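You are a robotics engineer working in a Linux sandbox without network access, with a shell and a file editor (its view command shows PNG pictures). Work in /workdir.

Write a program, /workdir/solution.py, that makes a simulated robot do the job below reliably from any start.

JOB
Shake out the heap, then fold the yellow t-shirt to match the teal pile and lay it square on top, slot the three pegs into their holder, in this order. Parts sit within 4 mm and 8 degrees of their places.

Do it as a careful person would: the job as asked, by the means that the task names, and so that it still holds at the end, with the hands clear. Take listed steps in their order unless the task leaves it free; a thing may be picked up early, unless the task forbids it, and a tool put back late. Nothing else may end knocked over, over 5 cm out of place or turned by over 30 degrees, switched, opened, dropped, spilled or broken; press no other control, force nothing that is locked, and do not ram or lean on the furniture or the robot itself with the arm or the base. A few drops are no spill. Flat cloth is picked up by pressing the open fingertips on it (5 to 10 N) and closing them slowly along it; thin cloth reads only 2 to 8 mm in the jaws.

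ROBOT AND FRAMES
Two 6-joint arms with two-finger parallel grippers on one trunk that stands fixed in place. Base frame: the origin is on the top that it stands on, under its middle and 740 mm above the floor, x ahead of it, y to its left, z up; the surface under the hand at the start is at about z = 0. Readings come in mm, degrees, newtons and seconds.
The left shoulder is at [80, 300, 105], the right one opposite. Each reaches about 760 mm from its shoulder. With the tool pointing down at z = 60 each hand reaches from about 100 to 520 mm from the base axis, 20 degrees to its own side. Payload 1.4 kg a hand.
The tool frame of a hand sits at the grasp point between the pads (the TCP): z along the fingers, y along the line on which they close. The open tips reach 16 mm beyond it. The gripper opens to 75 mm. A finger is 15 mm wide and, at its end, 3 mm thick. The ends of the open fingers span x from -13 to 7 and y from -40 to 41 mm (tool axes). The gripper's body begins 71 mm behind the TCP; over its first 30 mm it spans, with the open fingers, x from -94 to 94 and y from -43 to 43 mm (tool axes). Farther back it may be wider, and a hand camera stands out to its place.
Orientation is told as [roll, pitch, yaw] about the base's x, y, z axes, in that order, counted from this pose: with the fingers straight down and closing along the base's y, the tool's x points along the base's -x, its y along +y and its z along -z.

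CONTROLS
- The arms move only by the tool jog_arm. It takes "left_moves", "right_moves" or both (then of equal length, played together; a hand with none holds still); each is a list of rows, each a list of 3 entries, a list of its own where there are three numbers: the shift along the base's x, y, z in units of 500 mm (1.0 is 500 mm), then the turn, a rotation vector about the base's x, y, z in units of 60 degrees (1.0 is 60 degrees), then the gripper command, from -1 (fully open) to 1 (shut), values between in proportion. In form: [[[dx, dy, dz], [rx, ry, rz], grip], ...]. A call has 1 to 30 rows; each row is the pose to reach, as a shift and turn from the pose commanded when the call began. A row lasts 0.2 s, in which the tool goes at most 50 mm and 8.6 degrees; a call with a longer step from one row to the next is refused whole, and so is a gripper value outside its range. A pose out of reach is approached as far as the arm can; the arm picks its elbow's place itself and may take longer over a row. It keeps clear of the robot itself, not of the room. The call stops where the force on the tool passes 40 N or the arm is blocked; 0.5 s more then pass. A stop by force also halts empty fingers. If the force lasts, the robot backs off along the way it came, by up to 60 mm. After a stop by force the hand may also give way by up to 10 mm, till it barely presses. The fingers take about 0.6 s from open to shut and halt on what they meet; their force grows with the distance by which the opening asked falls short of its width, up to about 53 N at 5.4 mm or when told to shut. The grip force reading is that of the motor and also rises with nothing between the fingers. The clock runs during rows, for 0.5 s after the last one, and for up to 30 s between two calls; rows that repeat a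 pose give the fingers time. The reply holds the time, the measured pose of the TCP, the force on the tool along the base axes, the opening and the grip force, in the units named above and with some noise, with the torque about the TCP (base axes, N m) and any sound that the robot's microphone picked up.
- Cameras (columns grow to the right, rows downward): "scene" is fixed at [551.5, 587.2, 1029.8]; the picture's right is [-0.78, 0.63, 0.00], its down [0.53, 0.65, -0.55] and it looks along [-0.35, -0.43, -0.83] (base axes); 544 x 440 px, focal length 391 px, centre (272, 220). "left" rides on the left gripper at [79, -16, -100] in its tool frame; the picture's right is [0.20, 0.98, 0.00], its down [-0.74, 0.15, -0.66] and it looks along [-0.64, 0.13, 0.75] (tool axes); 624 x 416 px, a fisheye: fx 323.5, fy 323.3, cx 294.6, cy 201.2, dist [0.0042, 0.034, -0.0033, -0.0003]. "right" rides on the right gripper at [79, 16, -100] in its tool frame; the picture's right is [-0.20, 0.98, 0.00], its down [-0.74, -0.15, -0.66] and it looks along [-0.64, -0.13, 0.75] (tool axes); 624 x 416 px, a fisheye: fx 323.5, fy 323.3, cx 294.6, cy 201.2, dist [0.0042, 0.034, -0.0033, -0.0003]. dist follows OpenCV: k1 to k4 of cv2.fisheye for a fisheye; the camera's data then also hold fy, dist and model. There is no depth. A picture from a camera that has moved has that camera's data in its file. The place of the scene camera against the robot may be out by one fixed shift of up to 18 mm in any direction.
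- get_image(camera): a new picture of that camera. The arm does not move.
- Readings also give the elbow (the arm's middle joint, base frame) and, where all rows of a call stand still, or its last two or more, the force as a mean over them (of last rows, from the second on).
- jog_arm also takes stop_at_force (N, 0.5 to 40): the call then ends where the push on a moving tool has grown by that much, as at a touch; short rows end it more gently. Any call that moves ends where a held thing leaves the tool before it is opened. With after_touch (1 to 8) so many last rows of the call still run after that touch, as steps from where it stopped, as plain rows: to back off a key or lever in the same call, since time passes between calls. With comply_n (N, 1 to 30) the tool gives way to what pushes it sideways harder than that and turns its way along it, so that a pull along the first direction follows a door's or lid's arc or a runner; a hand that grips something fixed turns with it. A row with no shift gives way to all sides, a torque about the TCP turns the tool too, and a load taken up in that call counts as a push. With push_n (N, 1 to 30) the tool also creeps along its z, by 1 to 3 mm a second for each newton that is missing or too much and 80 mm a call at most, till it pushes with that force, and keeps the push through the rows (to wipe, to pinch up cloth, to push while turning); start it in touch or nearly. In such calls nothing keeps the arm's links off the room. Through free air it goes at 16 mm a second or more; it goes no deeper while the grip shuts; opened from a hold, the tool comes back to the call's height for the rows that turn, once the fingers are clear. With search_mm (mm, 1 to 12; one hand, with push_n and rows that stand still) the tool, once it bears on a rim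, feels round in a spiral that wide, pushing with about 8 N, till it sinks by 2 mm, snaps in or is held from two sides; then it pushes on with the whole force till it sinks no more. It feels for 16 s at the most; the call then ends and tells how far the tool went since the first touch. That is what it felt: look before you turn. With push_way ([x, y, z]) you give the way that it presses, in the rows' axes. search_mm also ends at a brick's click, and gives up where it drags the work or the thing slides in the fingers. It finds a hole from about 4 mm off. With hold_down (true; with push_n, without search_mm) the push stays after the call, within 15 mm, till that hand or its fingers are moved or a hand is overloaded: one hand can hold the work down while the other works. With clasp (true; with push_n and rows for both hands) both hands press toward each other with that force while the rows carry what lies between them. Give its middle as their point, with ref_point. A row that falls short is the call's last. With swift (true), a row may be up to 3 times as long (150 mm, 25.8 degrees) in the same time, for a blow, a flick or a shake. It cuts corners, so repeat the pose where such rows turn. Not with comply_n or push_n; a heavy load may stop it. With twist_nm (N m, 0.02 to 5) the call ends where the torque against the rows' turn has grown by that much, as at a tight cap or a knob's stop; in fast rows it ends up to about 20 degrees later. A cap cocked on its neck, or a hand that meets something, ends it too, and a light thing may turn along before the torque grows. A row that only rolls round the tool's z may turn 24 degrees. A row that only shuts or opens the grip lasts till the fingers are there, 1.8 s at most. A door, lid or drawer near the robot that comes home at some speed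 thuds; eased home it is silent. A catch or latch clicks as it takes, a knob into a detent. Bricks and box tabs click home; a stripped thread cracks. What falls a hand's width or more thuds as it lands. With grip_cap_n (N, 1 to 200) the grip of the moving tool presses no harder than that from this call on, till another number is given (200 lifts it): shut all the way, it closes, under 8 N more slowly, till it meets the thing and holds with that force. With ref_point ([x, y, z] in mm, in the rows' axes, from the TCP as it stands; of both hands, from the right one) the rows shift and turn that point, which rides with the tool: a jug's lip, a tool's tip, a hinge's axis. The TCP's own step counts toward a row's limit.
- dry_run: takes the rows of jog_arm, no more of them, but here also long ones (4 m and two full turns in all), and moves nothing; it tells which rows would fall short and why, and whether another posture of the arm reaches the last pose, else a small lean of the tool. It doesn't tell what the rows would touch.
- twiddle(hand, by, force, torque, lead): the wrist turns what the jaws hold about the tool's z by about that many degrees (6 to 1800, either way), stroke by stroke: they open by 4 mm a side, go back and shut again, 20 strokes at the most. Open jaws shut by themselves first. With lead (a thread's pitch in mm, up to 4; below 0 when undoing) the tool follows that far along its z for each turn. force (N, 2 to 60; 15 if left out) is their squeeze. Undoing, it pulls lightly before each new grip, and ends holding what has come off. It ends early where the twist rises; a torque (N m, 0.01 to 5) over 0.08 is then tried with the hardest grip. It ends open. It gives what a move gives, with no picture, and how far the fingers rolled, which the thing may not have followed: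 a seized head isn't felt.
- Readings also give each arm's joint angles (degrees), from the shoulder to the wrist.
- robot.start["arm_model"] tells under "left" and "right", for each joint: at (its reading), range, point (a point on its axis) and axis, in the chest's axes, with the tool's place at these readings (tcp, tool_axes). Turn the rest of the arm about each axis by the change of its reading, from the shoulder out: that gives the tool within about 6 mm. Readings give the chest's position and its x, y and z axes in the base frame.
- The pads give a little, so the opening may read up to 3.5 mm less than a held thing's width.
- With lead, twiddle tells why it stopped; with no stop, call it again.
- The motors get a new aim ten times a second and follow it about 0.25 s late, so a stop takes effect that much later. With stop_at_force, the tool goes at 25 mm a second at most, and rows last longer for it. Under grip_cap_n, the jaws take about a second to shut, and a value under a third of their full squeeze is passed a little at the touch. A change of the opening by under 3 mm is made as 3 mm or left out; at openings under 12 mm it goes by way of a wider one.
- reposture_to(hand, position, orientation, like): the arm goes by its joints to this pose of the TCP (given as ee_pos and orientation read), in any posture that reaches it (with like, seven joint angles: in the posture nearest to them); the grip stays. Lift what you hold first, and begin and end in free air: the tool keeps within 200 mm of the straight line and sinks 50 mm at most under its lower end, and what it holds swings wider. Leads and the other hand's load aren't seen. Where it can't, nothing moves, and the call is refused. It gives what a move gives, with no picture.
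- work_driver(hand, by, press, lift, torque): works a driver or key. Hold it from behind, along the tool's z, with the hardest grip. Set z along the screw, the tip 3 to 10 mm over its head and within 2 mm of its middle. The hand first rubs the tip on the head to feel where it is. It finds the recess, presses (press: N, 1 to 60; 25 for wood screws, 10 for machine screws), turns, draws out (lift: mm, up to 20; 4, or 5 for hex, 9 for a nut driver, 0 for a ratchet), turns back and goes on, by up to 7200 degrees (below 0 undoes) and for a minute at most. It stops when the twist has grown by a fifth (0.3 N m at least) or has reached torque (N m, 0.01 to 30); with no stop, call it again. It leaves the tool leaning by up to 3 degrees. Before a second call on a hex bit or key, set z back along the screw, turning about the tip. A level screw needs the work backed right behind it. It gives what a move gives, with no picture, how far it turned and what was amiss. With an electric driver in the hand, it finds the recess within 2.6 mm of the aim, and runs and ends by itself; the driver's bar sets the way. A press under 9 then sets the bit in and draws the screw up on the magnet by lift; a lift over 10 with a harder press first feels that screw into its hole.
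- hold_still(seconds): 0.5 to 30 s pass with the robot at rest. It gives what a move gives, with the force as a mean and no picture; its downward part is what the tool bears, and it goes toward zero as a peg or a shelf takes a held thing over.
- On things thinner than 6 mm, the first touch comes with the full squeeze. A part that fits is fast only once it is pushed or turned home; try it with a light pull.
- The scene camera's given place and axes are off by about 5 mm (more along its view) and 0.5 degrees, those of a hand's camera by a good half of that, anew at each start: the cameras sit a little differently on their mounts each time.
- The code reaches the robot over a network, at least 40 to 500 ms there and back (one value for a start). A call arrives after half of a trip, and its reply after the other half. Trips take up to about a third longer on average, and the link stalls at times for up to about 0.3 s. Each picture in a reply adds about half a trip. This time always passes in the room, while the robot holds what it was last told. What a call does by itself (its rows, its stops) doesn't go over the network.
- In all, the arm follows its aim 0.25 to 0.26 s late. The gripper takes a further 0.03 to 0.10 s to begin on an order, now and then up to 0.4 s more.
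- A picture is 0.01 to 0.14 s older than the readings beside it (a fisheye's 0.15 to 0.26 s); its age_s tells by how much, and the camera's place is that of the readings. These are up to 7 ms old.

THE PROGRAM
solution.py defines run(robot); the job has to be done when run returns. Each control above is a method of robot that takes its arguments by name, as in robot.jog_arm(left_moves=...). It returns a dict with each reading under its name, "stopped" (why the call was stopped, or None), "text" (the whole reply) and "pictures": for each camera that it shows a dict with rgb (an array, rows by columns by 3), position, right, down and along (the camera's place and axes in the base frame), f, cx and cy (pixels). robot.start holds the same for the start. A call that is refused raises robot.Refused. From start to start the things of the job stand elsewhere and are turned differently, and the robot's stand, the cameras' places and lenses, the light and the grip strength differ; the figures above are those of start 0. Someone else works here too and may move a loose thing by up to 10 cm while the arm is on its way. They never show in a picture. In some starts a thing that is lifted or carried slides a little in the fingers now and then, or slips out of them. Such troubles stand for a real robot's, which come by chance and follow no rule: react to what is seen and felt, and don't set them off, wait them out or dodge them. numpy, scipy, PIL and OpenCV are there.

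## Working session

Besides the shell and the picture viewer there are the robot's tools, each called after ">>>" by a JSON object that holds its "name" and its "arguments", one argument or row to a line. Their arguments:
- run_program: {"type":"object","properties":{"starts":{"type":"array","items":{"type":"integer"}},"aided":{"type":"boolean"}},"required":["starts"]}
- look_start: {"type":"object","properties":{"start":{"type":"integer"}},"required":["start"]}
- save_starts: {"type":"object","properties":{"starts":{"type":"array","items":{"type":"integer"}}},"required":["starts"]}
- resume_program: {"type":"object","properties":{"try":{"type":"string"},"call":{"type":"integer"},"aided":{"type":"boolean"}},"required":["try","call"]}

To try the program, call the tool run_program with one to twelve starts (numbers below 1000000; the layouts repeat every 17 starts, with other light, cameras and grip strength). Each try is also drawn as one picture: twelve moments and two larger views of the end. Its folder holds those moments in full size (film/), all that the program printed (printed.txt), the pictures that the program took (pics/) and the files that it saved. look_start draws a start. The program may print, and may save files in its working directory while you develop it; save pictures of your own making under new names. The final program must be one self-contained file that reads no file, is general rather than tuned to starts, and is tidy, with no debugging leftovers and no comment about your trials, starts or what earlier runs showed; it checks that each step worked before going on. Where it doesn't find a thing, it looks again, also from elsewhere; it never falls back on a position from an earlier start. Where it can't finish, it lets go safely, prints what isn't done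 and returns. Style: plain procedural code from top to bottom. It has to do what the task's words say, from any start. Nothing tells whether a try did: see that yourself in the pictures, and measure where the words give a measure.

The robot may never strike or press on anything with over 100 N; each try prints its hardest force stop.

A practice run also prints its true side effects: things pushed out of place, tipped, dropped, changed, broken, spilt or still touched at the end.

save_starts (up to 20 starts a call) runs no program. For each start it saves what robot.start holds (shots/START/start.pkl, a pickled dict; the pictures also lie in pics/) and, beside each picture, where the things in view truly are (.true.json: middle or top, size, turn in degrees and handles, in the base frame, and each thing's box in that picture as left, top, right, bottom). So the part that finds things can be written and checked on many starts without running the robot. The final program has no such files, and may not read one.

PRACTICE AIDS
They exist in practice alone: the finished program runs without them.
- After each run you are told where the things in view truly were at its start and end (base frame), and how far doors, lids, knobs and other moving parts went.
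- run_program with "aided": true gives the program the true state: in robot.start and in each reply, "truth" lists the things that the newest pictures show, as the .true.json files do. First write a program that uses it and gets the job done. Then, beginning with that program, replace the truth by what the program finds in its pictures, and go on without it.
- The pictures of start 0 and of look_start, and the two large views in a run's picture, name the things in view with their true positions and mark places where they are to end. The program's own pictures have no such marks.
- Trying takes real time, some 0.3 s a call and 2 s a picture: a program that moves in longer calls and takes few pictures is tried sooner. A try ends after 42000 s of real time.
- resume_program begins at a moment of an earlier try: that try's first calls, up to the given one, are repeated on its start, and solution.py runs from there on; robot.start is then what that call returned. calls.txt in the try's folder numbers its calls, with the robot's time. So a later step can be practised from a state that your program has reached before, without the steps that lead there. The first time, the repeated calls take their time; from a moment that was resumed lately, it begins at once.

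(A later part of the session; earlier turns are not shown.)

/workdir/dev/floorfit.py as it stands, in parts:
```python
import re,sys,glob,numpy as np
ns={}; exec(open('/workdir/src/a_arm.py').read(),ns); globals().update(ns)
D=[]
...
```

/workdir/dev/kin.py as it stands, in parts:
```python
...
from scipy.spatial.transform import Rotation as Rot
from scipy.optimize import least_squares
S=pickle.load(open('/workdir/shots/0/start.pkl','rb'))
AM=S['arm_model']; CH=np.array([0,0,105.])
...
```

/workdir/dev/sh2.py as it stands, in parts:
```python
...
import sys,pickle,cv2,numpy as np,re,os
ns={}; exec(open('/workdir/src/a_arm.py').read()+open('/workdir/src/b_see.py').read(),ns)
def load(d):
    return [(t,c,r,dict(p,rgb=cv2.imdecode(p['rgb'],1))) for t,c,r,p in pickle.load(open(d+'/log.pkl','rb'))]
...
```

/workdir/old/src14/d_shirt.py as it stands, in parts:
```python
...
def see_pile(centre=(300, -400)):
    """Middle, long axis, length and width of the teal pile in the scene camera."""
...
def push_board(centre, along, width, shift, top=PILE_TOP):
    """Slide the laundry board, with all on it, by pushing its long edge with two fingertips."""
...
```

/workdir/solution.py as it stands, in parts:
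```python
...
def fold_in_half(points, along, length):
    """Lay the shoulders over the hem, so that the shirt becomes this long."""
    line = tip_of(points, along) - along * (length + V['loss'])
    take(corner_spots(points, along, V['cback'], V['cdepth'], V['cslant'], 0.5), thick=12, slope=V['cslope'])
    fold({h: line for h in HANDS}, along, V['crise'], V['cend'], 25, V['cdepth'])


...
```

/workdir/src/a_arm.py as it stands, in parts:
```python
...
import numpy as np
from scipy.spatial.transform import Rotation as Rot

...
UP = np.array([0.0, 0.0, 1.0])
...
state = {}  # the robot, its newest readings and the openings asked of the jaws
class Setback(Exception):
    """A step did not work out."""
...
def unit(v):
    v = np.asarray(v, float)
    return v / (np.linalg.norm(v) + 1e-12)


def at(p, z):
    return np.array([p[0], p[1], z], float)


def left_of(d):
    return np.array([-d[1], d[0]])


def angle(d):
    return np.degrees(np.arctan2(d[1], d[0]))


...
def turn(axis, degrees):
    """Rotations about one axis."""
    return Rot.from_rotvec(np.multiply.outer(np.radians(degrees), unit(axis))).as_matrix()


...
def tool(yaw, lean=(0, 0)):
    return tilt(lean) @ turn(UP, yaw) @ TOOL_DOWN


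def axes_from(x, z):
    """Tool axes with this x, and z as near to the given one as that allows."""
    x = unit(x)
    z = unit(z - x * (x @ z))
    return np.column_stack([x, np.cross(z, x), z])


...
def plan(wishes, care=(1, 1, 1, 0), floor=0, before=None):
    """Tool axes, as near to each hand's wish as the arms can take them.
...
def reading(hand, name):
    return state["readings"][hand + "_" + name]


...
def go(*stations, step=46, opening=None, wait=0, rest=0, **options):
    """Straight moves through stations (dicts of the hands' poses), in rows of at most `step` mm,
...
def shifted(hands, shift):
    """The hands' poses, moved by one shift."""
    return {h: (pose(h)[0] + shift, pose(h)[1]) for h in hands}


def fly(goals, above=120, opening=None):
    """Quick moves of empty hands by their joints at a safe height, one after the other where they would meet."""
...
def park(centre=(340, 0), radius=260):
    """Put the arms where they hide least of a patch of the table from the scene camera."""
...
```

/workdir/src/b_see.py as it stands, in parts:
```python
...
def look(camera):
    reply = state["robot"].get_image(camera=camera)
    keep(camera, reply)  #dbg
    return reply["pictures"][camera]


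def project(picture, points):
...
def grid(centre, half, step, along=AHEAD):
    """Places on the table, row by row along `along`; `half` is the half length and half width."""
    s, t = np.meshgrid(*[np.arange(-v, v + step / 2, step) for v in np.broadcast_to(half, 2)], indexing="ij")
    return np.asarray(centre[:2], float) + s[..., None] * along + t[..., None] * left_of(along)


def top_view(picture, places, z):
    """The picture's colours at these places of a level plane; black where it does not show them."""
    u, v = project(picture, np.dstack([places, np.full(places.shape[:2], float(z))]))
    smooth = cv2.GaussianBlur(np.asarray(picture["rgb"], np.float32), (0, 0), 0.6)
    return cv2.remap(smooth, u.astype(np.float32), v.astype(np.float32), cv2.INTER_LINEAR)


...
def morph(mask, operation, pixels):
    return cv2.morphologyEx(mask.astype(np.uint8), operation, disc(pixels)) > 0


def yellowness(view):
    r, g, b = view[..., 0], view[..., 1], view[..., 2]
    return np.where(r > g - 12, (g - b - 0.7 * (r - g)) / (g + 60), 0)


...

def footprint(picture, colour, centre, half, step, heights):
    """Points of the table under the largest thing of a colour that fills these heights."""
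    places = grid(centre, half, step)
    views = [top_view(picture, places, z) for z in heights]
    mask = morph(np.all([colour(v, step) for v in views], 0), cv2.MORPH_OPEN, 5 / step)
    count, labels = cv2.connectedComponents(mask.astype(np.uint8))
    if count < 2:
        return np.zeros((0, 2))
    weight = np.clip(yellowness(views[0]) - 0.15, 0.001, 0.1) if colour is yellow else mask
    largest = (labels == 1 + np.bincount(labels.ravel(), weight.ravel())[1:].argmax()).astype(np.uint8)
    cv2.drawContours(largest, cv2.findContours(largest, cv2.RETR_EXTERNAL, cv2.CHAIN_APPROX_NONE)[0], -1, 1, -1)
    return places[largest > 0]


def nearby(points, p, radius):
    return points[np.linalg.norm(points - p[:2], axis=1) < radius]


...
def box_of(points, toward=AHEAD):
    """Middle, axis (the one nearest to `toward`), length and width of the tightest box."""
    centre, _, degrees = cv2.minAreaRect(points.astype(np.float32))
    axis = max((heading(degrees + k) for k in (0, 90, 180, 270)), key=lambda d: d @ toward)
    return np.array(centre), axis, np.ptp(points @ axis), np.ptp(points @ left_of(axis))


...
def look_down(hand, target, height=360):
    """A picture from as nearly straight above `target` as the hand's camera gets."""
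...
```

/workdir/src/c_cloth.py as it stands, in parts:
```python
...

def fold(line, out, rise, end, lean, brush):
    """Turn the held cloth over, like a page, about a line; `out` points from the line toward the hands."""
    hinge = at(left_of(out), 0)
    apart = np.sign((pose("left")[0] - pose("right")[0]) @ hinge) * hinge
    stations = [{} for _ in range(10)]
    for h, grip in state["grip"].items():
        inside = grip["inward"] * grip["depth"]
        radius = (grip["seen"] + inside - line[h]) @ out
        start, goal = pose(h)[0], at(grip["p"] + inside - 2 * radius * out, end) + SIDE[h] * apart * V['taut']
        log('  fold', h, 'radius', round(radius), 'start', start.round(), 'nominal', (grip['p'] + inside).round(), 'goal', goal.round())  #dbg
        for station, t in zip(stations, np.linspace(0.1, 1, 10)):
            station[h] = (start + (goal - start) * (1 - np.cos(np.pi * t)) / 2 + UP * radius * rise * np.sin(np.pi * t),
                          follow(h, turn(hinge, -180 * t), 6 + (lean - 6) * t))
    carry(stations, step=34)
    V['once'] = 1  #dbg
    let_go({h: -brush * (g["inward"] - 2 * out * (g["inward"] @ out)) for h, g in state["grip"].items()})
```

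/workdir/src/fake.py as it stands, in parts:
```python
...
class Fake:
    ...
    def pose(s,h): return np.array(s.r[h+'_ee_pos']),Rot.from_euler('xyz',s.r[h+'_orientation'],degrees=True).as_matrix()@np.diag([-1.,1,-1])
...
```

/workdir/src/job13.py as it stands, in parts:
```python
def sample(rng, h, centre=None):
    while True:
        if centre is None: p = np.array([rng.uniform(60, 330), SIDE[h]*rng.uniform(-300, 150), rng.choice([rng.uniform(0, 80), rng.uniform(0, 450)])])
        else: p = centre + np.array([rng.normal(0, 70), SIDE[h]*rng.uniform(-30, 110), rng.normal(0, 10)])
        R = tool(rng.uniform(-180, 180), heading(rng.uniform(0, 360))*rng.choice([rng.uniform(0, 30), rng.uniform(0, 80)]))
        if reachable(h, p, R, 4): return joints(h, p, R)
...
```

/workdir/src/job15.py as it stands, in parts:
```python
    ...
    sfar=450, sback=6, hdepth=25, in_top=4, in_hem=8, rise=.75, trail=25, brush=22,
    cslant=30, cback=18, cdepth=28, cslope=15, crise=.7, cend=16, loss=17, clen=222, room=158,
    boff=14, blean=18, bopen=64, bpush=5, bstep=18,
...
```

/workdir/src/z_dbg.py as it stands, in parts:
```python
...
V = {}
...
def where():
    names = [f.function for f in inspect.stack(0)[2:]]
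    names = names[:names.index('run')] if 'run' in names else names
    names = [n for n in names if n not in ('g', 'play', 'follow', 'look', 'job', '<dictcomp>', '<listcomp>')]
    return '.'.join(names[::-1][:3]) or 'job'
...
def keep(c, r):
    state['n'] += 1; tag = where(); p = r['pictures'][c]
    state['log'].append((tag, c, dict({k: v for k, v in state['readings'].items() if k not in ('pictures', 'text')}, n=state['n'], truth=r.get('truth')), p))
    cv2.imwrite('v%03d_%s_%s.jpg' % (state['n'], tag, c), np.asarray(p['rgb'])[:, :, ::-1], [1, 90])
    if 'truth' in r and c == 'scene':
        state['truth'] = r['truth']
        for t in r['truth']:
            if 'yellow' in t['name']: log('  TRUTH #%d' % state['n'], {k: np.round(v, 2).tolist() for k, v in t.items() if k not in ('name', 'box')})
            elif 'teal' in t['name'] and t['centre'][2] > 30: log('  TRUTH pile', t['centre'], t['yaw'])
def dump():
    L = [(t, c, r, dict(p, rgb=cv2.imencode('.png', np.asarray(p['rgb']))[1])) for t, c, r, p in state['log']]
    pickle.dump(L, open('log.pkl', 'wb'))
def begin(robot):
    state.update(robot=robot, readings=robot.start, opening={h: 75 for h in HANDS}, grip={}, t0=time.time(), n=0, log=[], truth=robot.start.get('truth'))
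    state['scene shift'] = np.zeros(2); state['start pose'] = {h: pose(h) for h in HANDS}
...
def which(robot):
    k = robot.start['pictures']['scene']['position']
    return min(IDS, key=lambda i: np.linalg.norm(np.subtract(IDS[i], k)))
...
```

View /tmp/m.png

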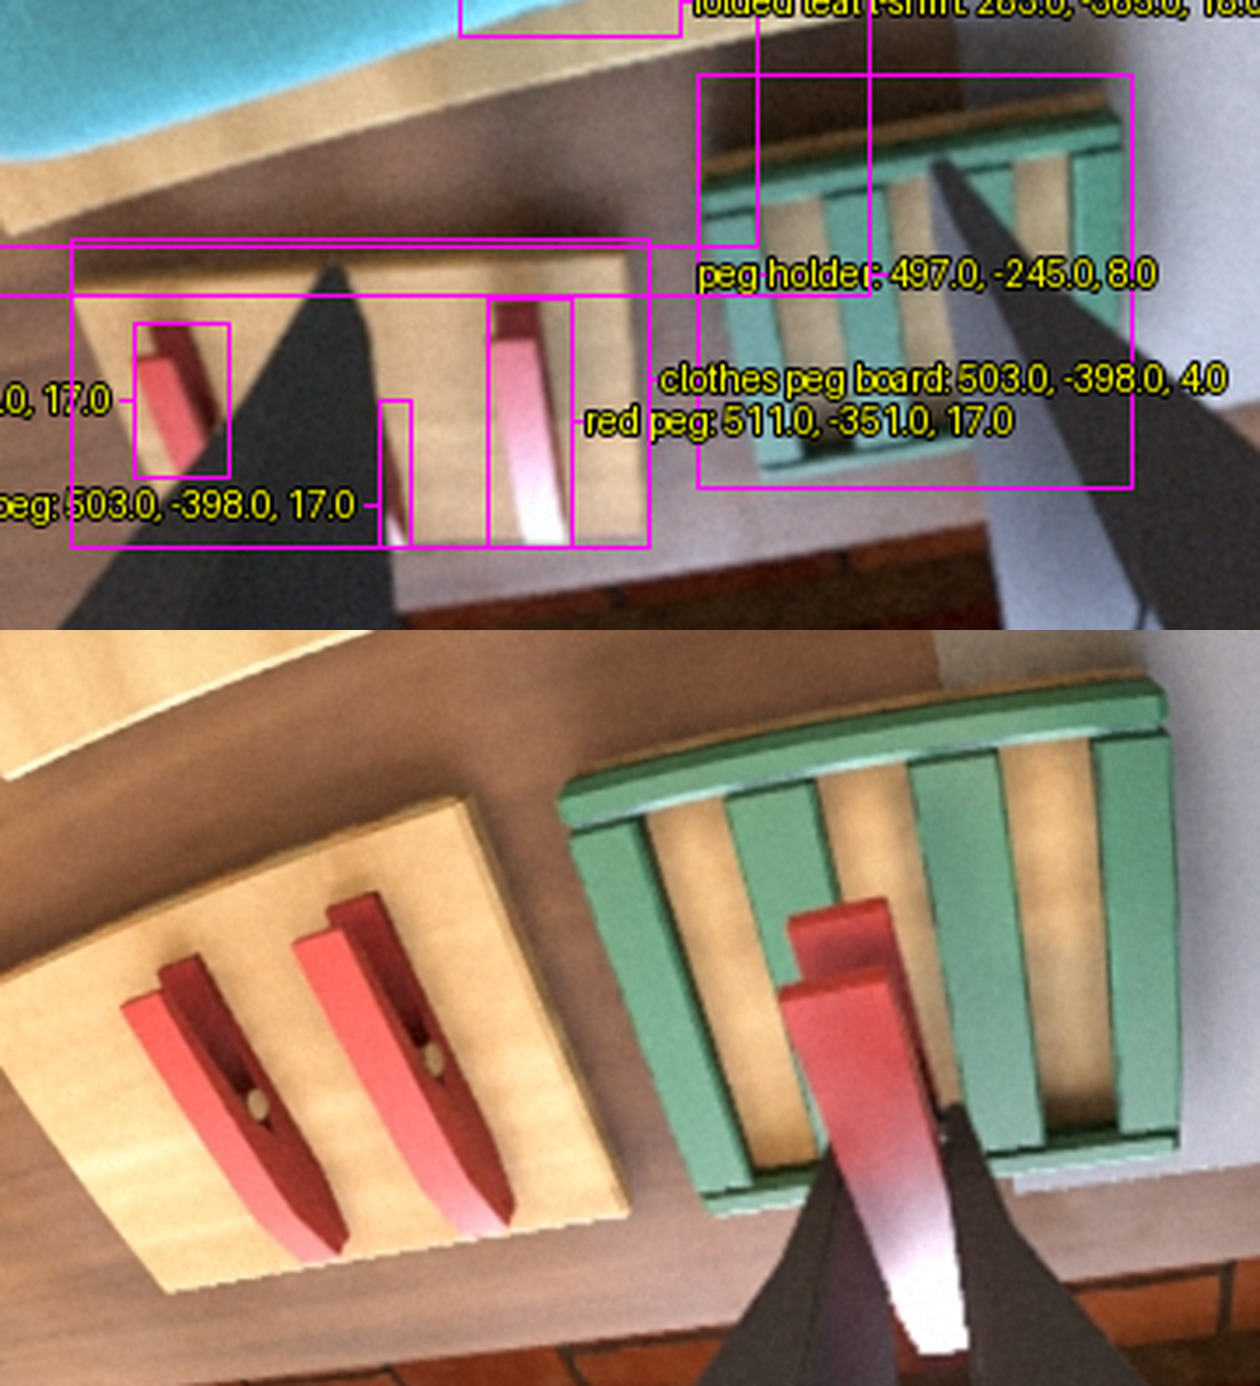

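```bash
cd /workdir; cat > src/e_pegs.py <<'E'
# ---------------------------------------------------------------- pegs and holder

PEG = np.array([76.0, 13.0, 17.0])
SLOTS = (30.0, 0.0, -30.0)  # places of the slots across the holder
SLOT_FLOOR, RAIL_TOP = 8, 16


def greenness(view):
    r, g, b = view[..., 0], view[..., 1], view[..., 2]
    return (g - r - np.maximum(0, b - g + 8)) / (g + 30)


def redness(view):
    r, g, b = view[..., 0], view[..., 1], view[..., 2]
    return (r - g - 2.5 * np.maximum(0, g - b)) / (r + 30)


def holder_shape(hit):
    """How far inside the holder's green parts each line of sight passes; `hit` gives its x and y at a height."""
    levels = [hit(z) for z in (SLOT_FLOOR, RAIL_TOP)]
    outline = np.max([np.minimum(G[0] - abs(x), G[1] - abs(y)) for x, y in levels], 0)
    slots = [np.min([np.minimum(G[2] - abs(x), G[3] - abs(y - slot)) for x, y in levels], 0) for slot in SLOTS]
    return np.minimum(outline, -np.max(slots, 0))


def peg_shape(hit):
    levels = [(hit(z), length) for z, length in ((0, 26), (4, 38), (8, 38), (13, 38), (17, 26))]
    return np.max([np.minimum(np.minimum(38 + x, length - x), 6.5 - abs(y)) for (x, y), length in levels], 0)


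def fit(picture, colour, shape, guess, half, doubt):
    """Pose of a thing, near a guess, at which its shape covers the pixels of its colour best, and the misfit.

    `doubt` tells how far the guess may be off: shifts and turns along the thing's own axes.
    """
    p, R = guess
    local = grid((0, 0), half, 1)
    points = p + np.dstack([local, np.full(local.shape[:2], 10)]) @ R.T
    view = sample(picture, points)
    level = colour(view)
    dim = view.max(-1) < 0.42 * np.percentile(view.max(-1), 70)
    hidden = (dim & (level < 0.1)) | (view.min(-1) > 200) | ((redness(view) > 0.06) & (colour is greenness))
    clear = ~morph(hidden, cv2.MORPH_DILATE, 3)
    target = np.clip(level / 0.2 + 0.5 - 0.02 / 0.2, 0, 1) if colour is greenness else np.clip(level / 0.2 + 0.5, 0, 1)
    eye, doubt = np.array(picture["position"], float), np.array(doubt, float)

    def moved(change):
        return p + R @ (change * doubt)[:3], R @ cv2.Rodrigues(np.radians((change * doubt)[3:]))[0]

    def misfit(change, blur, used):
        q, S = moved(change)
        origin, sight = (eye - q) @ S, (points[used] - eye) @ S
        inside = shape(lambda z: (origin[:2] + sight[:, :2] * (z - origin[2]) / sight[:, 2:]).T)
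        return np.concatenate([0.5 + 0.5 * np.tanh(inside / blur) - target[used], change * 2])

    change = np.zeros(6)
    for blur, skip in ((5, 3), (2, 2), (0.8, 1)):
        used = clear & (np.indices(clear.shape) % skip == 0).all(0)
        found = least_squares(misfit, change, args=(blur, used), loss="soft_l1", f_scale=0.4, max_nfev=12, diff_step=None)
        change = found.x
    state['fit'] = view, target, clear, misfit(change, 0.8, np.ones(clear.shape, bool))[:-6].reshape(clear.shape) + target  #dbg
    return moved(change), (abs(found.fun) > 0.6).sum() / max(1, target[used].sum())
G = [48, 50, 40.5, 7.5]
E
python3 - <<'E'
s=open('/workdir/src/b_see.py').read()
s=s.replace('''def top_view(picture, places, z):
    """The picture's colours at these places of a level plane; black where it does not show them."""
    u, v = project(picture, np.dstack([places, np.full(places.shape[:2], float(z))]))
    smooth = cv2.GaussianBlur(np.asarray(picture["rgb"], np.float32), (0, 0), 0.6)
    return cv2.remap(smooth, u.astype(np.float32), v.astype(np.float32), cv2.INTER_LINEAR)
''','''def sample(picture, points):
    """The picture's colours at a grid of points; black where it does not show them."""
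    u, v = project(picture, points)
    smooth = cv2.GaussianBlur(np.asarray(picture["rgb"], np.float32), (0, 0), 0.6)
    return cv2.remap(smooth, u.astype(np.float32), v.astype(np.float32), cv2.INTER_LINEAR)


def top_view(picture, places, z):
    return sample(picture, np.dstack([places, np.full(places.shape[:2], float(z))]))
''')
open('/workdir/src/b_see.py','w').write(s)
s=open('/workdir/src/a_arm.py').read()
s=s.replace("from scipy.spatial","from scipy.optimize import least_squares\nfrom scipy.spatial")
open('/workdir/src/a_arm.py','w').write(s)
E
cat > dev/pf.py <<'E'
import sys,json,time,glob
from PIL import Image
exec(''.join(open('/workdir/src/'+f).read() for f in('a_arm.py','b_see.py','c_cloth.py','d_shirt.py','e_pegs.py')))
def pic(f):
    p=json.load(open(f[:-4]+'.json')); p['rgb']=np.array(Image.open(f).convert('RGB')); return p
def panel(sc=2):
    v,t,c,m=state['fit']; v=np.clip(v,0,255).astype(np.uint8)[:,:,::-1]
    o=(np.dstack([m,t,t*0+m])*255*np.where(c,1,.35)[...,None]).clip(0,255).astype(np.uint8)
    return cv2.resize(np.vstack([v[::-1,::-1],o[::-1,::-1]]),None,fx=sc,fy=sc,interpolation=cv2.INTER_NEAREST)
def desc(P): return P[0].round(1),Rot.from_matrix(P[1]).as_euler('xyz',degrees=True).round(1)
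E
cat > /tmp/t.py <<'E'
exec(open('/workdir/dev/pf.py').read())
T=json.load(open('shots/9/pics/000_scene.true.json'))['things']; ho=[t for t in T if 'holder' in t['name']][0]; print(ho)
print(json.load(open('runs/003_start9/pics/002_right.json')).keys())
out=[]
for n in (2,4,6,9,11,14,25,27,30,34):
    p=pic('runs/003_start9/pics/%03d_right.png'%n); t=time.time()
    P,e=fit(p,greenness,holder_shape,(at(ho['centre'],0),turn(UP,ho['yaw']-90)),62,(10,10,10,3,3,6))
    print(n,np.round(p['position']),*desc(P),round(e,3),'%.1fs'%(time.time()-t)); out.append(panel())
cv2.imwrite('/tmp/m.png',np.vstack([np.hstack(out[:5]),np.hstack(out[5:])]))
E
python3 /tmp/t.py
```

```text
{'name': 'peg holder', 'centre': [497.0, -395.0, 8.0], 'size': [100.0, 96.0, 16.0], 'yaw': 90.0, 'tilt': 0, 'foot_top_z': [0.0, 16.0], 'box': [293, 293, 354, 349]}
dict_keys(['position', 'right', 'down', 'along', 'f', 'cx', 'cy', 'fy', 'dist', 'model', 'age_s'])
2 [ 236. -428.  284.] [ 498.5 -387.5   -2.8] [-2.5  0.6 -3.1] 0.258 0.1s
4 [ 329. -428.  241.] [ 498.1 -407.3   -3. ] [-0.1  0.4 -2.1] 0.01 0.2s
6 [ 365. -401.  204.] [ 496.  -404.9   -2.1] [-2.   0.9 -2.5] 0.04 0.2s
9 [ 174. -462.  246.] [ 468.7 -392.8    7. ] [-9.   3.9  0.6] 0.709 0.1s
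11 [ 272. -344.  250.] [ 491.6 -382.9   -2.4] [-3.7  1.3 -2.8] 0.25 0.1s
14 [ 228. -594.  250.] [ 500.  -387.8  -11.9] [-0.9  3.4  1.3] 0.16 0.2s
25 [ 410. -377.  173.] [ 496.2 -400.7   -2.1] [-1.9  0.5 -2.6] 0.022 0.1s
27 [ 416. -379.  145.] [ 495.6 -400.7   -2.8] [-2.3  0.1 -2.5] 0.016 0.2s
30 [ 416. -378.  142.] [ 495.2 -399.7   -3.2] [-2.5  0.1 -2.4] 0.015 0.2s
34 [ 409. -375.  177.] [ 496.7 -399.3   -1.4] [-2.   0.6 -2.5] 0.019 0.2s
```

View /tmp/m.png

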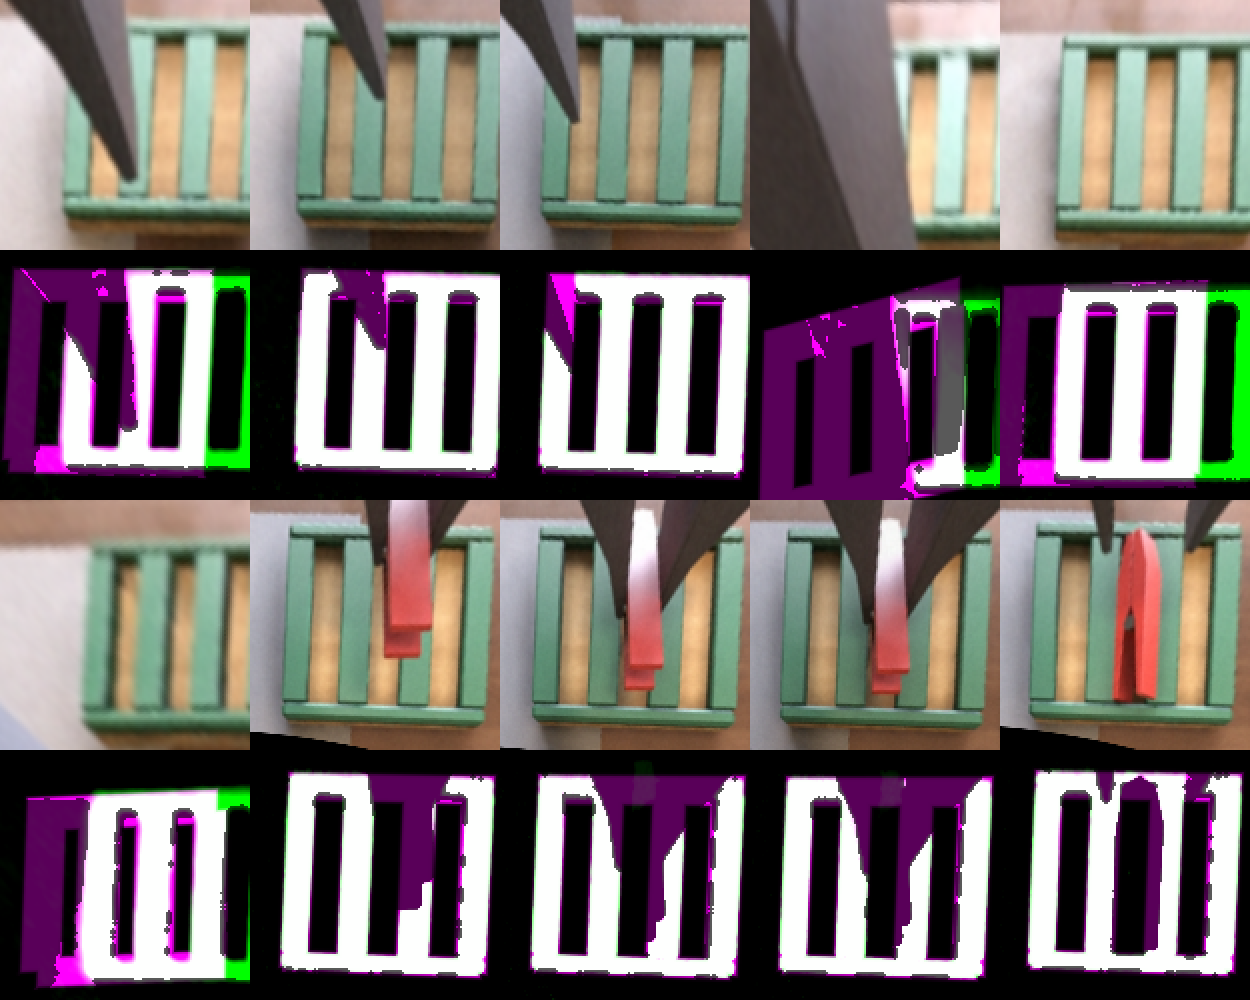

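```bash
cd /workdir; cat > /tmp/t.py <<'E'
exec(open('/workdir/dev/pf.py').read())
P=[pic('runs/003_start9/pics/%03d_right.png'%n) for n in (4,6,25,27,34)]
def cost():
    c=0; Z=[]
    for p in P:
        Q,e=fit(p,greenness,holder_shape,(np.array([496,-402,-2.]),turn(UP,-2.5)),62,(10,10,10,3,3,6))
        v,t,cl,m=state['fit']; c+=((m-t)**2)[cl].sum(); Z.append(Q[0][2])
    return round(c),np.round(Z,1)
print(cost())
for i,vals in enumerate(((46,47,48,49),(48,49,50,51),(39,40,41,42),(7,7.5,8,8.5))):
    r=[]
    for v in vals: G[i]=v; r.append(cost()); print(i,v,r[-1])
    G[i]=vals[np.argmin([x[0] for x in r])]
for SLOT_FLOOR in (4,6,8,10): print('floor',SLOT_FLOOR,cost())
SLOT_FLOOR=8
for s in (29,29.5,30,30.5,31): SLOTS=(s,0,-s); print(s,cost())
E
python3 /tmp/t.py
```

```text
(780, array([-2.9, -2.2, -2.2, -2.8, -1.4]))
0 46 (638, array([-2.2, -1.6, -1.3, -2.2, -0.6]))
0 47 (619, array([-2.5, -1.8, -1.8, -2.5, -1. ]))
0 48 (780, array([-2.9, -2.2, -2.2, -2.8, -1.4]))
0 49 (1104, array([-3.2, -2.5, -2.5, -3. , -1.6]))
1 48 (1078, array([2.2, 2.5, 2. , 0.9, 2.7]))
1 49 (696, array([-0.1,  0.4,  0.2, -0.8,  1. ]))
1 50 (619, array([-2.5, -1.8, -1.8, -2.5, -1. ]))
1 51 (868, array([-5.1, -4.3, -3.8, -4.2, -3.1]))
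2 39 (805, array([-2.6, -1.9, -1.9, -2.5, -1. ]))
2 40 (653, array([-2.5, -1.8, -1.8, -2.5, -1. ]))
2 41 (613, array([-2.5, -1.9, -1.7, -2.5, -1. ]))
2 42 (672, array([-2.5, -1.9, -1.7, -2.5, -0.9]))
3 7 (1036, array([-2.3, -1.8, -1.7, -2.6, -1. ]))
3 7.5 (613, array([-2.5, -1.9, -1.7, -2.5, -1. ]))
3 8 (587, array([-2.7, -2.1, -1.7, -2.4, -0.9]))
3 8.5 (927, array([-2.9, -2.4, -1.8, -2.4, -1. ]))
floor 4 (1100, array([-2.3, -1.6, -1.4, -2.1, -0.6]))
floor 6 (751, array([-2.5, -1.7, -1.6, -2.2, -0.8]))
floor 8 (587, array([-2.7, -2.1, -1.7, -2.4, -0.9]))
floor 10 (601, array([-2.9, -2.4, -1.8, -2.6, -1.1]))
29 (1225, array([-0.2, -0.5, -0.6, -1.4,  0.3]))
29.5 (813, array([-1.4, -1.2, -1.1, -1.9, -0.3]))
30 (587, array([-2.7, -2.1, -1.7, -2.4, -0.9]))
30.5 (576, array([-4.1, -3.1, -2.3, -3. , -1.7]))
31 (780, array([-5.5, -4.1, -2.9, -3.5, -2.4]))
```

```bash
cd /workdir; python3 - <<'E'
s=open('/workdir/src/b_see.py').read()
a=s.index('def footprint'); b=s.index('def nearby')
s=s[:a]+'''def patches(picture, colour, centre, half, step, heights):
    """Points of the table under each thing of a colour that fills these heights; the largest comes first."""
    places = grid(centre, half, step)
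    views = [top_view(picture, places, z) for z in heights]
    mask = morph(np.all([colour(v, step) for v in views], 0), cv2.MORPH_OPEN, 4 / step)
    weight = np.clip(yellowness(views[0]) - 0.15, 0.001, 0.1) if colour is yellow else mask
    found = []
    for outline in cv2.findContours(mask.astype(np.uint8), cv2.RETR_EXTERNAL, cv2.CHAIN_APPROX_NONE)[0]:
        if cv2.contourArea(outline) * step ** 2 > 120:
            found.append(cv2.drawContours(np.zeros(mask.shape, np.uint8), [outline], -1, 1, -1) > 0)
    return [places[inside] for inside in sorted(found, key=lambda inside: -weight[inside].sum())]


def footprint(*search):
    return (patches(*search) + [np.zeros((0, 2))])[0]


'''+s[b:]
open('/workdir/src/b_see.py','w').write(s)
s=open('/workdir/src/e_pegs.py').read()
s=s.replace('G[0]','47').replace('G[1]','50').replace('G[2]','41').replace('G[3]','7.8').replace('G = [48, 50, 40.5, 7.5]\n','')
s=s.replace("PEG = np.array([76.0, 13.0, 17.0])\n","").replace("SLOT_FLOOR, RAIL_TOP = 8, 16\n","SLOT_FLOOR, RAIL_TOP = 8, 16\nTABLE_END = 575  # beyond this x the cameras see the room\n")
s=s.replace('''def holder_shape''','''def green(view, step):
    return greenness(view) > 0.03


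def red(view, step):
    return (redness(view) > 0.06) & (view[..., 0] > 70)


def holder_shape''')
s=s.replace("    target = np.clip(level / 0.2 + 0.5 - 0.02 / 0.2, 0, 1) if colour is greenness else np.clip(level / 0.2 + 0.5, 0, 1)\n","    target = np.clip(0.4 + 5 * level, 0, 1)\n").replace(", diff_step=None","")
s+='''

def combined(a, b):
    """Pose b, given in the frame of pose a."""
    return a[0] + a[1] @ b[0], a[1] @ b[1]


def inverse(a):
    return -a[1].T @ a[0], a[1].T


def flat(points):
    """A level pose that lies along these points, with its x away from the robot."""
    _, axis, length, width = box_of(points)
    axis = axis if length > width else left_of(axis)
    return at(box_of(points)[0], 0), turn(UP, angle(axis * np.sign(axis[0])))


def holder_in(picture, guess=None):
    """The holder's pose in a hand's picture, or None."""
    guesses = [guess] if guess else []
    for points in patches(picture, green, np.array(picture["position"]) + [80, 0, 0], 300, 2, (12,)):
        centre, axis, length, width = box_of(points)
        if 60 < min(length, width) and max(length, width) < 135:
            guesses += [(at(centre, 0), turn(UP, angle(axis) + extra)) for extra in (0, 90)]
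    for guess in guesses:
        holder, misfit = fit(picture, greenness, holder_shape, guess, 64, (10, 10, 10, 3, 3, 6))
        log('  holder', show(holder), 'misfit', round(misfit, 3))  #dbg
        if misfit < 0.12:
            return holder
    return None


def pegs_in(picture, centre, half, holder):
    """The rough poses of the pegs that are not in the holder."""
    found = []
    for points in patches(picture, red, centre, half, 1, (20,)):
        p, R = flat(points)
        length, width = np.ptp((points - p[:2]) @ R[:2, :2], axis=0)
        log('  red', p.round(), round(angle(R[:, 0])), round(length), round(width))  #dbg
        if 25 < length < 105 and width < 36 and p[0] < TABLE_END:
            found.append((p + R[:, 0] * (38 - length / 2 + 2) + UP * 8, R))
    return found


def seat(holder, slot):
    return combined(holder, (np.array([0, slot, SLOT_FLOOR]), np.eye(3)))


def seated(picture, holder, slot):
    """Whether a peg is seen lying in this slot."""
    place = seat(holder, slot)
    top = place[0] + np.dstack([grid((-18, 0), (14, 3), 1), np.full((29, 7), 17)]) @ place[1].T
    if red(sample(picture, top), 1).mean() < 0.7:
        return False
    peg, misfit = fit(picture, redness, peg_shape, place, (50, 15), (5, 5, 1, 1, 1, 5))
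    off = combined(inverse(place), peg)
    log('  seated', slot, show(off), 'misfit', round(misfit, 3))  #dbg
    return misfit < 0.2 and abs(off[0][0]) < 4.5 and abs(off[0][1]) < 2.5 and abs(angle(off[1][:, 0])) < 3.5


def survey_pegs(centre):
    """The holder, its empty slots and the loose pegs, seen from above."""
    for shift in ((0, 0), (0, -120), (0, 140), (0, 300)):
        picture = look_down("right", at(centre + shift, 0), 270)
        holder = holder_in(picture)
        if holder:
            empty = [slot for slot in SLOTS if not seated(picture, holder, slot)]
            full = [seat(holder, slot)[0] for slot in SLOTS if slot not in empty]
            loose = [peg for peg in pegs_in(picture, centre + shift, 260, holder)
                     if all(np.linalg.norm((peg[0] - p)[:2]) > 12 for p in full)]
            if loose or not empty:
                return holder, empty, sorted(loose, key=lambda peg: np.linalg.norm(peg[0] - holder[0]))
    raise Setback("the holder or a peg is not in sight")


def settle(hand, goal, within):
    """Go to a pose, and again while the soft joints leave the hand off it."""
    for _ in range(4):
        go({hand: goal}, step=30)
        if np.linalg.norm(pose(hand)[0] - goal[0]) < within:
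            break


def pick_peg(peg, holder):
    """Take a peg by the upper half of its middle; gives its pose in the hand."""
    hand = "right"
    for _ in range(4):
        places = np.array([at(peg[0], 8), at(peg[0], 48)])
        R = plan({hand: (places, tool(angle(peg[1][:, 0])))}, (0.2, 1, 0.2, 12))[0][hand]
        fly({hand: (at(peg[0], 50) - 8 * peg[1][:, 0], R)}, 70, 40)
        picture, before = look(hand), peg
        near = pegs_in(picture, peg[0], 130, holder)
        if not near:
            raise Setback("the peg is not where it was seen")
        rough = min(near, key=lambda other: np.linalg.norm(other[0] - peg[0]))
        peg, misfit = fit(picture, redness, peg_shape, rough, (55, 22), (8, 5, 1.5, 1, 1, 8))
        log('  peg', show(peg), 'misfit', round(misfit, 3), 'was', show(before))  #dbg
        if np.linalg.norm((peg[0] - before[0])[:2]) < 20:
            break
    R = turn(UP, angle(peg[1][:, 0]) - angle(before[1][:, 0])) @ R
    go({hand: (at(peg[0], 34), R)}, {hand: (at(peg[0], 12), R)}, step=24)
    go(shifted([hand], 0), rest=3, push_n=V['tpush'], push_way=[0, 0, -1])
    ground = pose(hand)[0][2]
    settle(hand, (at(peg[0], ground + V['delta']), R), 1.8)
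    look(hand)  #dbg
    go(shifted([hand], 0), opening=0, rest=3)
    p, R = pose(hand)
    lying = at(p, ground), axes_from(np.cross(R[:, 1], UP), UP) if False else np.column_stack([unit(np.cross(R[:, 1], UP)), R[:, 1], np.cross(unit(np.cross(R[:, 1], UP)), R[:, 1])])
    log('  ground', round(ground, 1), 'delta', round(p[2] - ground, 1))  #dbg
    return combined(inverse(pose(hand)), lying)


def insert_peg(grasp, holder, slot):
    """Line the held peg up with a slot, by what the hand's camera shows of both, and push it home."""
    hand = "right"

    def hand_at(height):
        p, R = combined(seat(holder, slot), inverse(grasp))
        return p + UP * height, R

    high = hand_at(V['carry'])
    go({hand: (at(pose(hand)[0], high[0][2]), pose(hand)[1])}, {hand: high}, step=30)
    for attempt in range(3):
        for k in range(V['looks']):
            picture = look(hand)
            if reading(hand, "grip_width") < 8:
                raise Setback("the peg slipped from the fingers")
            holder = holder_in(picture, holder)
            if not holder:
                raise Setback("the holder is not where it was seen")
            peg, misfit = fit(picture, redness, peg_shape, combined(pose(hand), grasp), (55, 18), (6, 4, 0.3, 0.3, 1, 1.5))
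            grasp = combined(inverse(pose(hand)), peg)
            off = combined(inverse(seat(holder, slot)), peg)
            log('  align', show(off), 'misfit', round(misfit, 3), 'grasp', grasp[0].round(1))  #dbg
            if k and abs(off[0][0]) < 1.5 and abs(off[0][1]) < 0.7 and abs(angle(off[1][:, 0])) < 0.7 and off[0][2] < 14:
                break
            go({hand: hand_at(V['hover'])}, step=20)
        z = pose(hand)[0][2]
        if V['search']: go(shifted([hand], 0), rest=3, push_n=V['ipush'], push_way=[0, 0, -1], search_mm=V['search'])
        else: go(shifted([hand], 0), rest=7, push_n=V['ipush'], push_way=[0, 0, -1])
        picture = look(hand)
        holder = holder_in(picture, holder) or holder
        peg, misfit = fit(picture, redness, peg_shape, combined(pose(hand), grasp), (55, 18), (6, 4, 0.3, 0.3, 1, 1.5))
        off = combined(inverse(seat(holder, slot)), peg)
        log('  PUSHED sank', round(z - pose(hand)[0][2], 1), show(off))  #dbg
        if off[0][2] < 5:
            break
        go({hand: hand_at(V['hover'] + 1)}, step=20)
    go(shifted([hand], 0), opening=24, rest=2)
    go(shifted([hand], UP * 45), step=20)


def slot_pegs(centre):
    """Put the loose pegs into the empty slots until all three are seen filled."""
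    for _ in range(5):
        holder, empty, loose = survey_pegs(centre)
        if not empty:
            return
        centre = (holder[0] + loose[0][0])[:2] / 2
        slot = max(empty, key=lambda s: np.linalg.norm(seat(holder, s)[0] - loose[0][0]))
        try:
            insert_peg(pick_peg(loose[0], holder), holder, slot)
        except Setback as setback:
            log('SETBACK', setback)  #dbg
            go(shifted(["right"], UP * 40), opening=30)
    raise Setback("not all pegs are in the holder")
'''
s=s.replace("    lying = at(p, ground), axes_from(np.cross(R[:, 1], UP), UP) if False else np.column_stack([unit(np.cross(R[:, 1], UP)), R[:, 1], np.cross(unit(np.cross(R[:, 1], UP)), R[:, 1])])\n","    lying = at(p, ground), axes_from(np.cross(R[:, 1], UP), -R[:, 2])\n")
open('/workdir/src/e_pegs.py','w').write(s)
s=open('/workdir/src/z_dbg.py').read()
s=s.replace("    if 'truth' in r and c == 'scene':","    if 'truth' in r and V.get('pegs'):\n        log('  TRUTH #%d' % state['n'], *[(t['name'][:5], t['centre'], t['yaw'], t['tilt']) for t in r['truth'] if 'red' in t['name'] or 'holder' in t['name'] or 'laundry' in t['name'] and c == 'scene'])\n    if 'truth' in r and c == 'scene':")
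s+='''def show(P): return '%s %s' % (P[0].round(1), Rot.from_matrix(P[1]).as_euler('xyz', degrees=True).round(1))
'''
open('/workdir/src/z_dbg.py','w').write(s)
s=open('/workdir/src/c_cloth.py').read()
s=s.replace("def fold(line, out, rise, end, lean, brush):","def fold(line, out, rise, end, lean, brush, sweep=180):").replace("turn(hinge, -180 * t)","turn(hinge, -sweep * t)")
open('/workdir/src/c_cloth.py','w').write(s)
s=open('/workdir/src/d_shirt.py').read()
s=s.replace("25, V['cdepth'])","V['clean'], V['cdepth'], V['csweep'])")
open('/workdir/src/d_shirt.py','w').write(s)
s=open('/workdir/src/job15.py').read()
s=s.replace("clen=222,","clen=222, clean=15, csweep=160,").replace("pdrag=0","pdrag=-30")
open('/workdir/src/job15.py','w').write(s)
E
cat > src/job16.py <<'E'
def job():
    park((300, -400), 200)
    home = centre, axis, length, width = see_pile()
    goal = np.array([min(centre[0] + 12, 294), -59 - 158])
    push_board(centre, axis, width, goal - centre)
    park(); pile = see_pile(goal)
    push_board(pile[0], pile[1], pile[3], home[0] + [6, 0] - pile[0], 90)
    park((300, -450), 200); see_pile()
    slot_pegs(home[0] + [220, 20])
def run(robot):
    begin(robot); V.update(VAR[which(robot)]); log(V)
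    try: job()
    except Setback as e: log('STOPPED', e); print('STOPPED', e); look('scene')
    finally: dump()
DEF = dict(pegs=1, pics=1, boff=14, blean=18, bopen=64, bpush=5, bstep=18, tpush=2, delta=7, carry=20, looks=4, hover=11, search=4, ipush=6)
VAR = {i: dict(DEF, **v) for i, v in {
 0: dict(), 1: dict(search=0), 2: dict(blean=12, search=0, ipush=3), 3: dict(blean=25), 4: dict(bopen=40, search=0), 5: dict(bpush=8, ipush=10),
 6: dict(bpush=3, search=0), 7: dict(bopen=20, delta=9), 8: dict(bstep=30, search=0, delta=9), 9: dict(blean=25, bpush=8, search=2), 12: dict(blean=5, search=0), 13: dict(blean=25, bopen=40, bstep=30)}.items()}
E
cat > /tmp/t.py <<'E'
exec(open('/workdir/dev/pf.py').read())
log=print
def show(P): return '%s %s' % (P[0].round(1), Rot.from_matrix(P[1]).as_euler('xyz', degrees=True).round(1))
out=[]
for n in (2,4,6,11,14,16,18,34):
    p=pic('runs/003_start9/pics/%03d_right.png'%n); print('##',n,np.round(p['position']))
    h=holder_in(p); L=pegs_in(p,(500,-480),260,h)
    if h: print([seated(p,h,s) for s in SLOTS])
    for g in L[:2]:
        P,e=fit(p,redness,peg_shape,g,(55,22),(8,5,1.5,1,1,8)); print('   peg',show(P),round(e,3)); out.append(panel(2))
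cv2.imwrite('/tmp/m.png',np.hstack(out))
print(json.load(open('shots/9/pics/000_scene.true.json'))['things'][2:5])
E
python3 /tmp/t.py
```

```text
## 2 [ 236. -428.  284.]
  holder [ 4.962e+02 -4.164e+02 -1.000e-01] [-2.1 -0.1 -2.7] misfit 0.033
  red [ 533. -511.    0.] 90 196 68
  red [ 738. -398.    0.] 90 61 44
  red [ 486. -561.    0.] -3 76 18
  red [ 476. -512.    0.] 0 57 15
  red [ 531. -391.    0.] 1 81 15
  red [ 466. -608.    0.] -4 38 20
  red [ 511. -607.    0.] -13 57 12
  red [ 685. -667.    0.] -20 62 9
  red [ 685. -383.    0.] -25 45 20
  red [ 740. -687.    0.] -24 44 8
[False, False, False]
   peg [ 498.1 -564.5    8.1] [-7.6 -4.3 -2.1] 0.182
   peg [ 499.  -516.1    8.2] [-4.6 -5.  -3. ] 0.277
## 4 [ 329. -428.  241.]
  holder [ 498.1 -407.4   -2.6] [-1.   0.5 -2.2] misfit 0.008
  red [ 491. -600.    0.] -3 86 23
  red [ 494. -553.    0.] -9 91 24
  red [ 565. -477.    0.] 70 62 37
  red [ 486. -504.    0.] -3 71 16
  red [ 752. -395.    0.] 90 30 15
  red [ 553. -394.    0.] 0 46 9
[False, False, False]
   peg [ 494.3 -604.3    8. ] [-12.8  -1.7  -1.6] 0.037
   peg [ 495.  -555.1    8. ] [-7.8 -1.3 -3.1] 0.054
## 6 [ 365. -401.  204.]
  holder [ 496.5 -404.9   -1.9] [-2.   0.5 -2.5] misfit 0.036
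  red [ 490. -598.    0.] -3 85 27
  red [ 491. -550.    0.] -4 84 23
  red [ 565. -462.    0.] 76 79 25
  red [ 489. -502.    0.] -3 76 19
[False, False, False]
   peg [ 492.7 -603.3    7.9] [-14.4  -1.9  -1.1] 0.035
   peg [ 493.5 -553.3    8. ] [-11.1  -1.2  -2.1] 0.03
## 11 [ 272. -344.  250.]
  holder [ 493.6 -412.7   -4. ] [-3.1 -0.3 -2.5] misfit 0.013
  red [ 692. -689.    0.] -59 157 88
  red [ 549. -445.    0.] 58 93 65
  red [ 474. -604.    0.] -4 65 27
  red [ 545. -346.    0.] 88 75 27
  red [ 740. -621.    0.] -54 79 11
  red [ 453. -555.    0.] -50 31 9
[False, False, False]
   peg [ 504.7 -630.   -11.6] [-0.1  0.  -2.9] 0.063
   peg [ 542.9 -345.4   13.2] [-0.1 -0.1 90.5] 0.166
## 14 [ 228. -594.  250.]
  holder [ 503.9 -414.4  -14.9] [-1.   0.2 -1.3] misfit 0.057
  red [ 525. -672.    0.] -88 106 74
  red [ 482. -518.    0.] -2 78 17
  red [ 540. -514.    0.] 90 37 33
  red [ 468. -608.    0.] 0 49 13
  red [ 458. -561.    0.] 14 31 11
[False, False, False]
   peg [ 494.7 -517.1    8.1] [ 3.6 -3.4 -3.2] 0.241
   peg [ 533.8 -494.2   18.9] [-0.1 -1.2 87.2] 0.125
## 16 [ 395. -560.  147.]
  holder [ 512.3 -400.5   -3.5] [-1.5 -1.7 -2.3] misfit 0.047
  red [ 571. -625.    0.] -72 92 48
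  red [ 503. -501.    0.] -2 80 20
  red [ 574. -544.    0.] 67 77 29
  red [ 498. -548.    0.] -2 73 15
  red [ 496. -598.    0.] -4 71 16
  red [ 654. -583.    0.] 0 23 6
[False, False, False]
   peg [ 507.2 -500.     8. ] [ 0.2 -0.6 -2.8] 0.141
   peg [ 534.4 -537.1   42.1] [-0.1 -0.  75.7] 0.16
## 18 [ 396. -557.  109.]
  red [ 545. -508.    0.] 180 30 70
  red [ 540. -614.    0.] -18 91 37
  red [ 495. -502.    0.] -2 81 22
  red [ 479. -593.    0.] -3 56 16
  red [ 480. -545.    0.] 0 55 14
  red [ 538. -583.    0.] 90 30 19
  red [ 556. -576.    0.] 71 22 15
   peg [ 502.7 -499.5    8.2] [ 6.6 -6.8 -6.1] 0.251
   peg [ 497.6 -594.7    7.9] [-5.9 -0.3 -2.8] 0.403
## 34 [ 409. -375.  177.]
  holder [ 496.8 -399.2   -1. ] [-1.7 -0.1 -2.5] misfit 0.011
  red [ 491. -544.    0.] -3 81 28
  red [ 492. -497.    0.] -3 80 23
  red [ 496. -400.    0.] -3 81 21
  red [ 584. -680.    0.] 90 70 23
  seated 0.0 [-2.   2.6  5.2] [24.5 -0.2  0.6] misfit 0.038
[False, np.False_, False]
   peg [ 492.4 -549.6    7.8] [-13.1  -0.4  -2.7] 0.032
   peg [ 494.2 -500.7    6.6] [-8.3 -0.  -2.9] 0.027
[{'name': 'red peg', 'centre': [497.0, -587.0, 17.0], 'size': [13.0, 76.0, 17.0], 'yaw': 90.0, 'tilt': 0, 'foot_top_z': [8.0, 25.0], 'box': [254, 372, 291, 404]}, {'name': 'red peg', 'centre': [497.0, -540.0, 17.0], 'size': [13.0, 76.0, 17.0], 'yaw': 90.0, 'tilt': 0, 'foot_top_z': [8.0, 25.0], 'box': [269, 353, 305, 383]}, {'name': 'red peg', 'centre': [497.0, -493.0, 17.0], 'size': [13.0, 76.0, 17.0], 'yaw': 90.0, 'tilt': 0, 'foot_top_z': [8.0, 25.0], 'box': [283, 337, 318, 364]}]
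```

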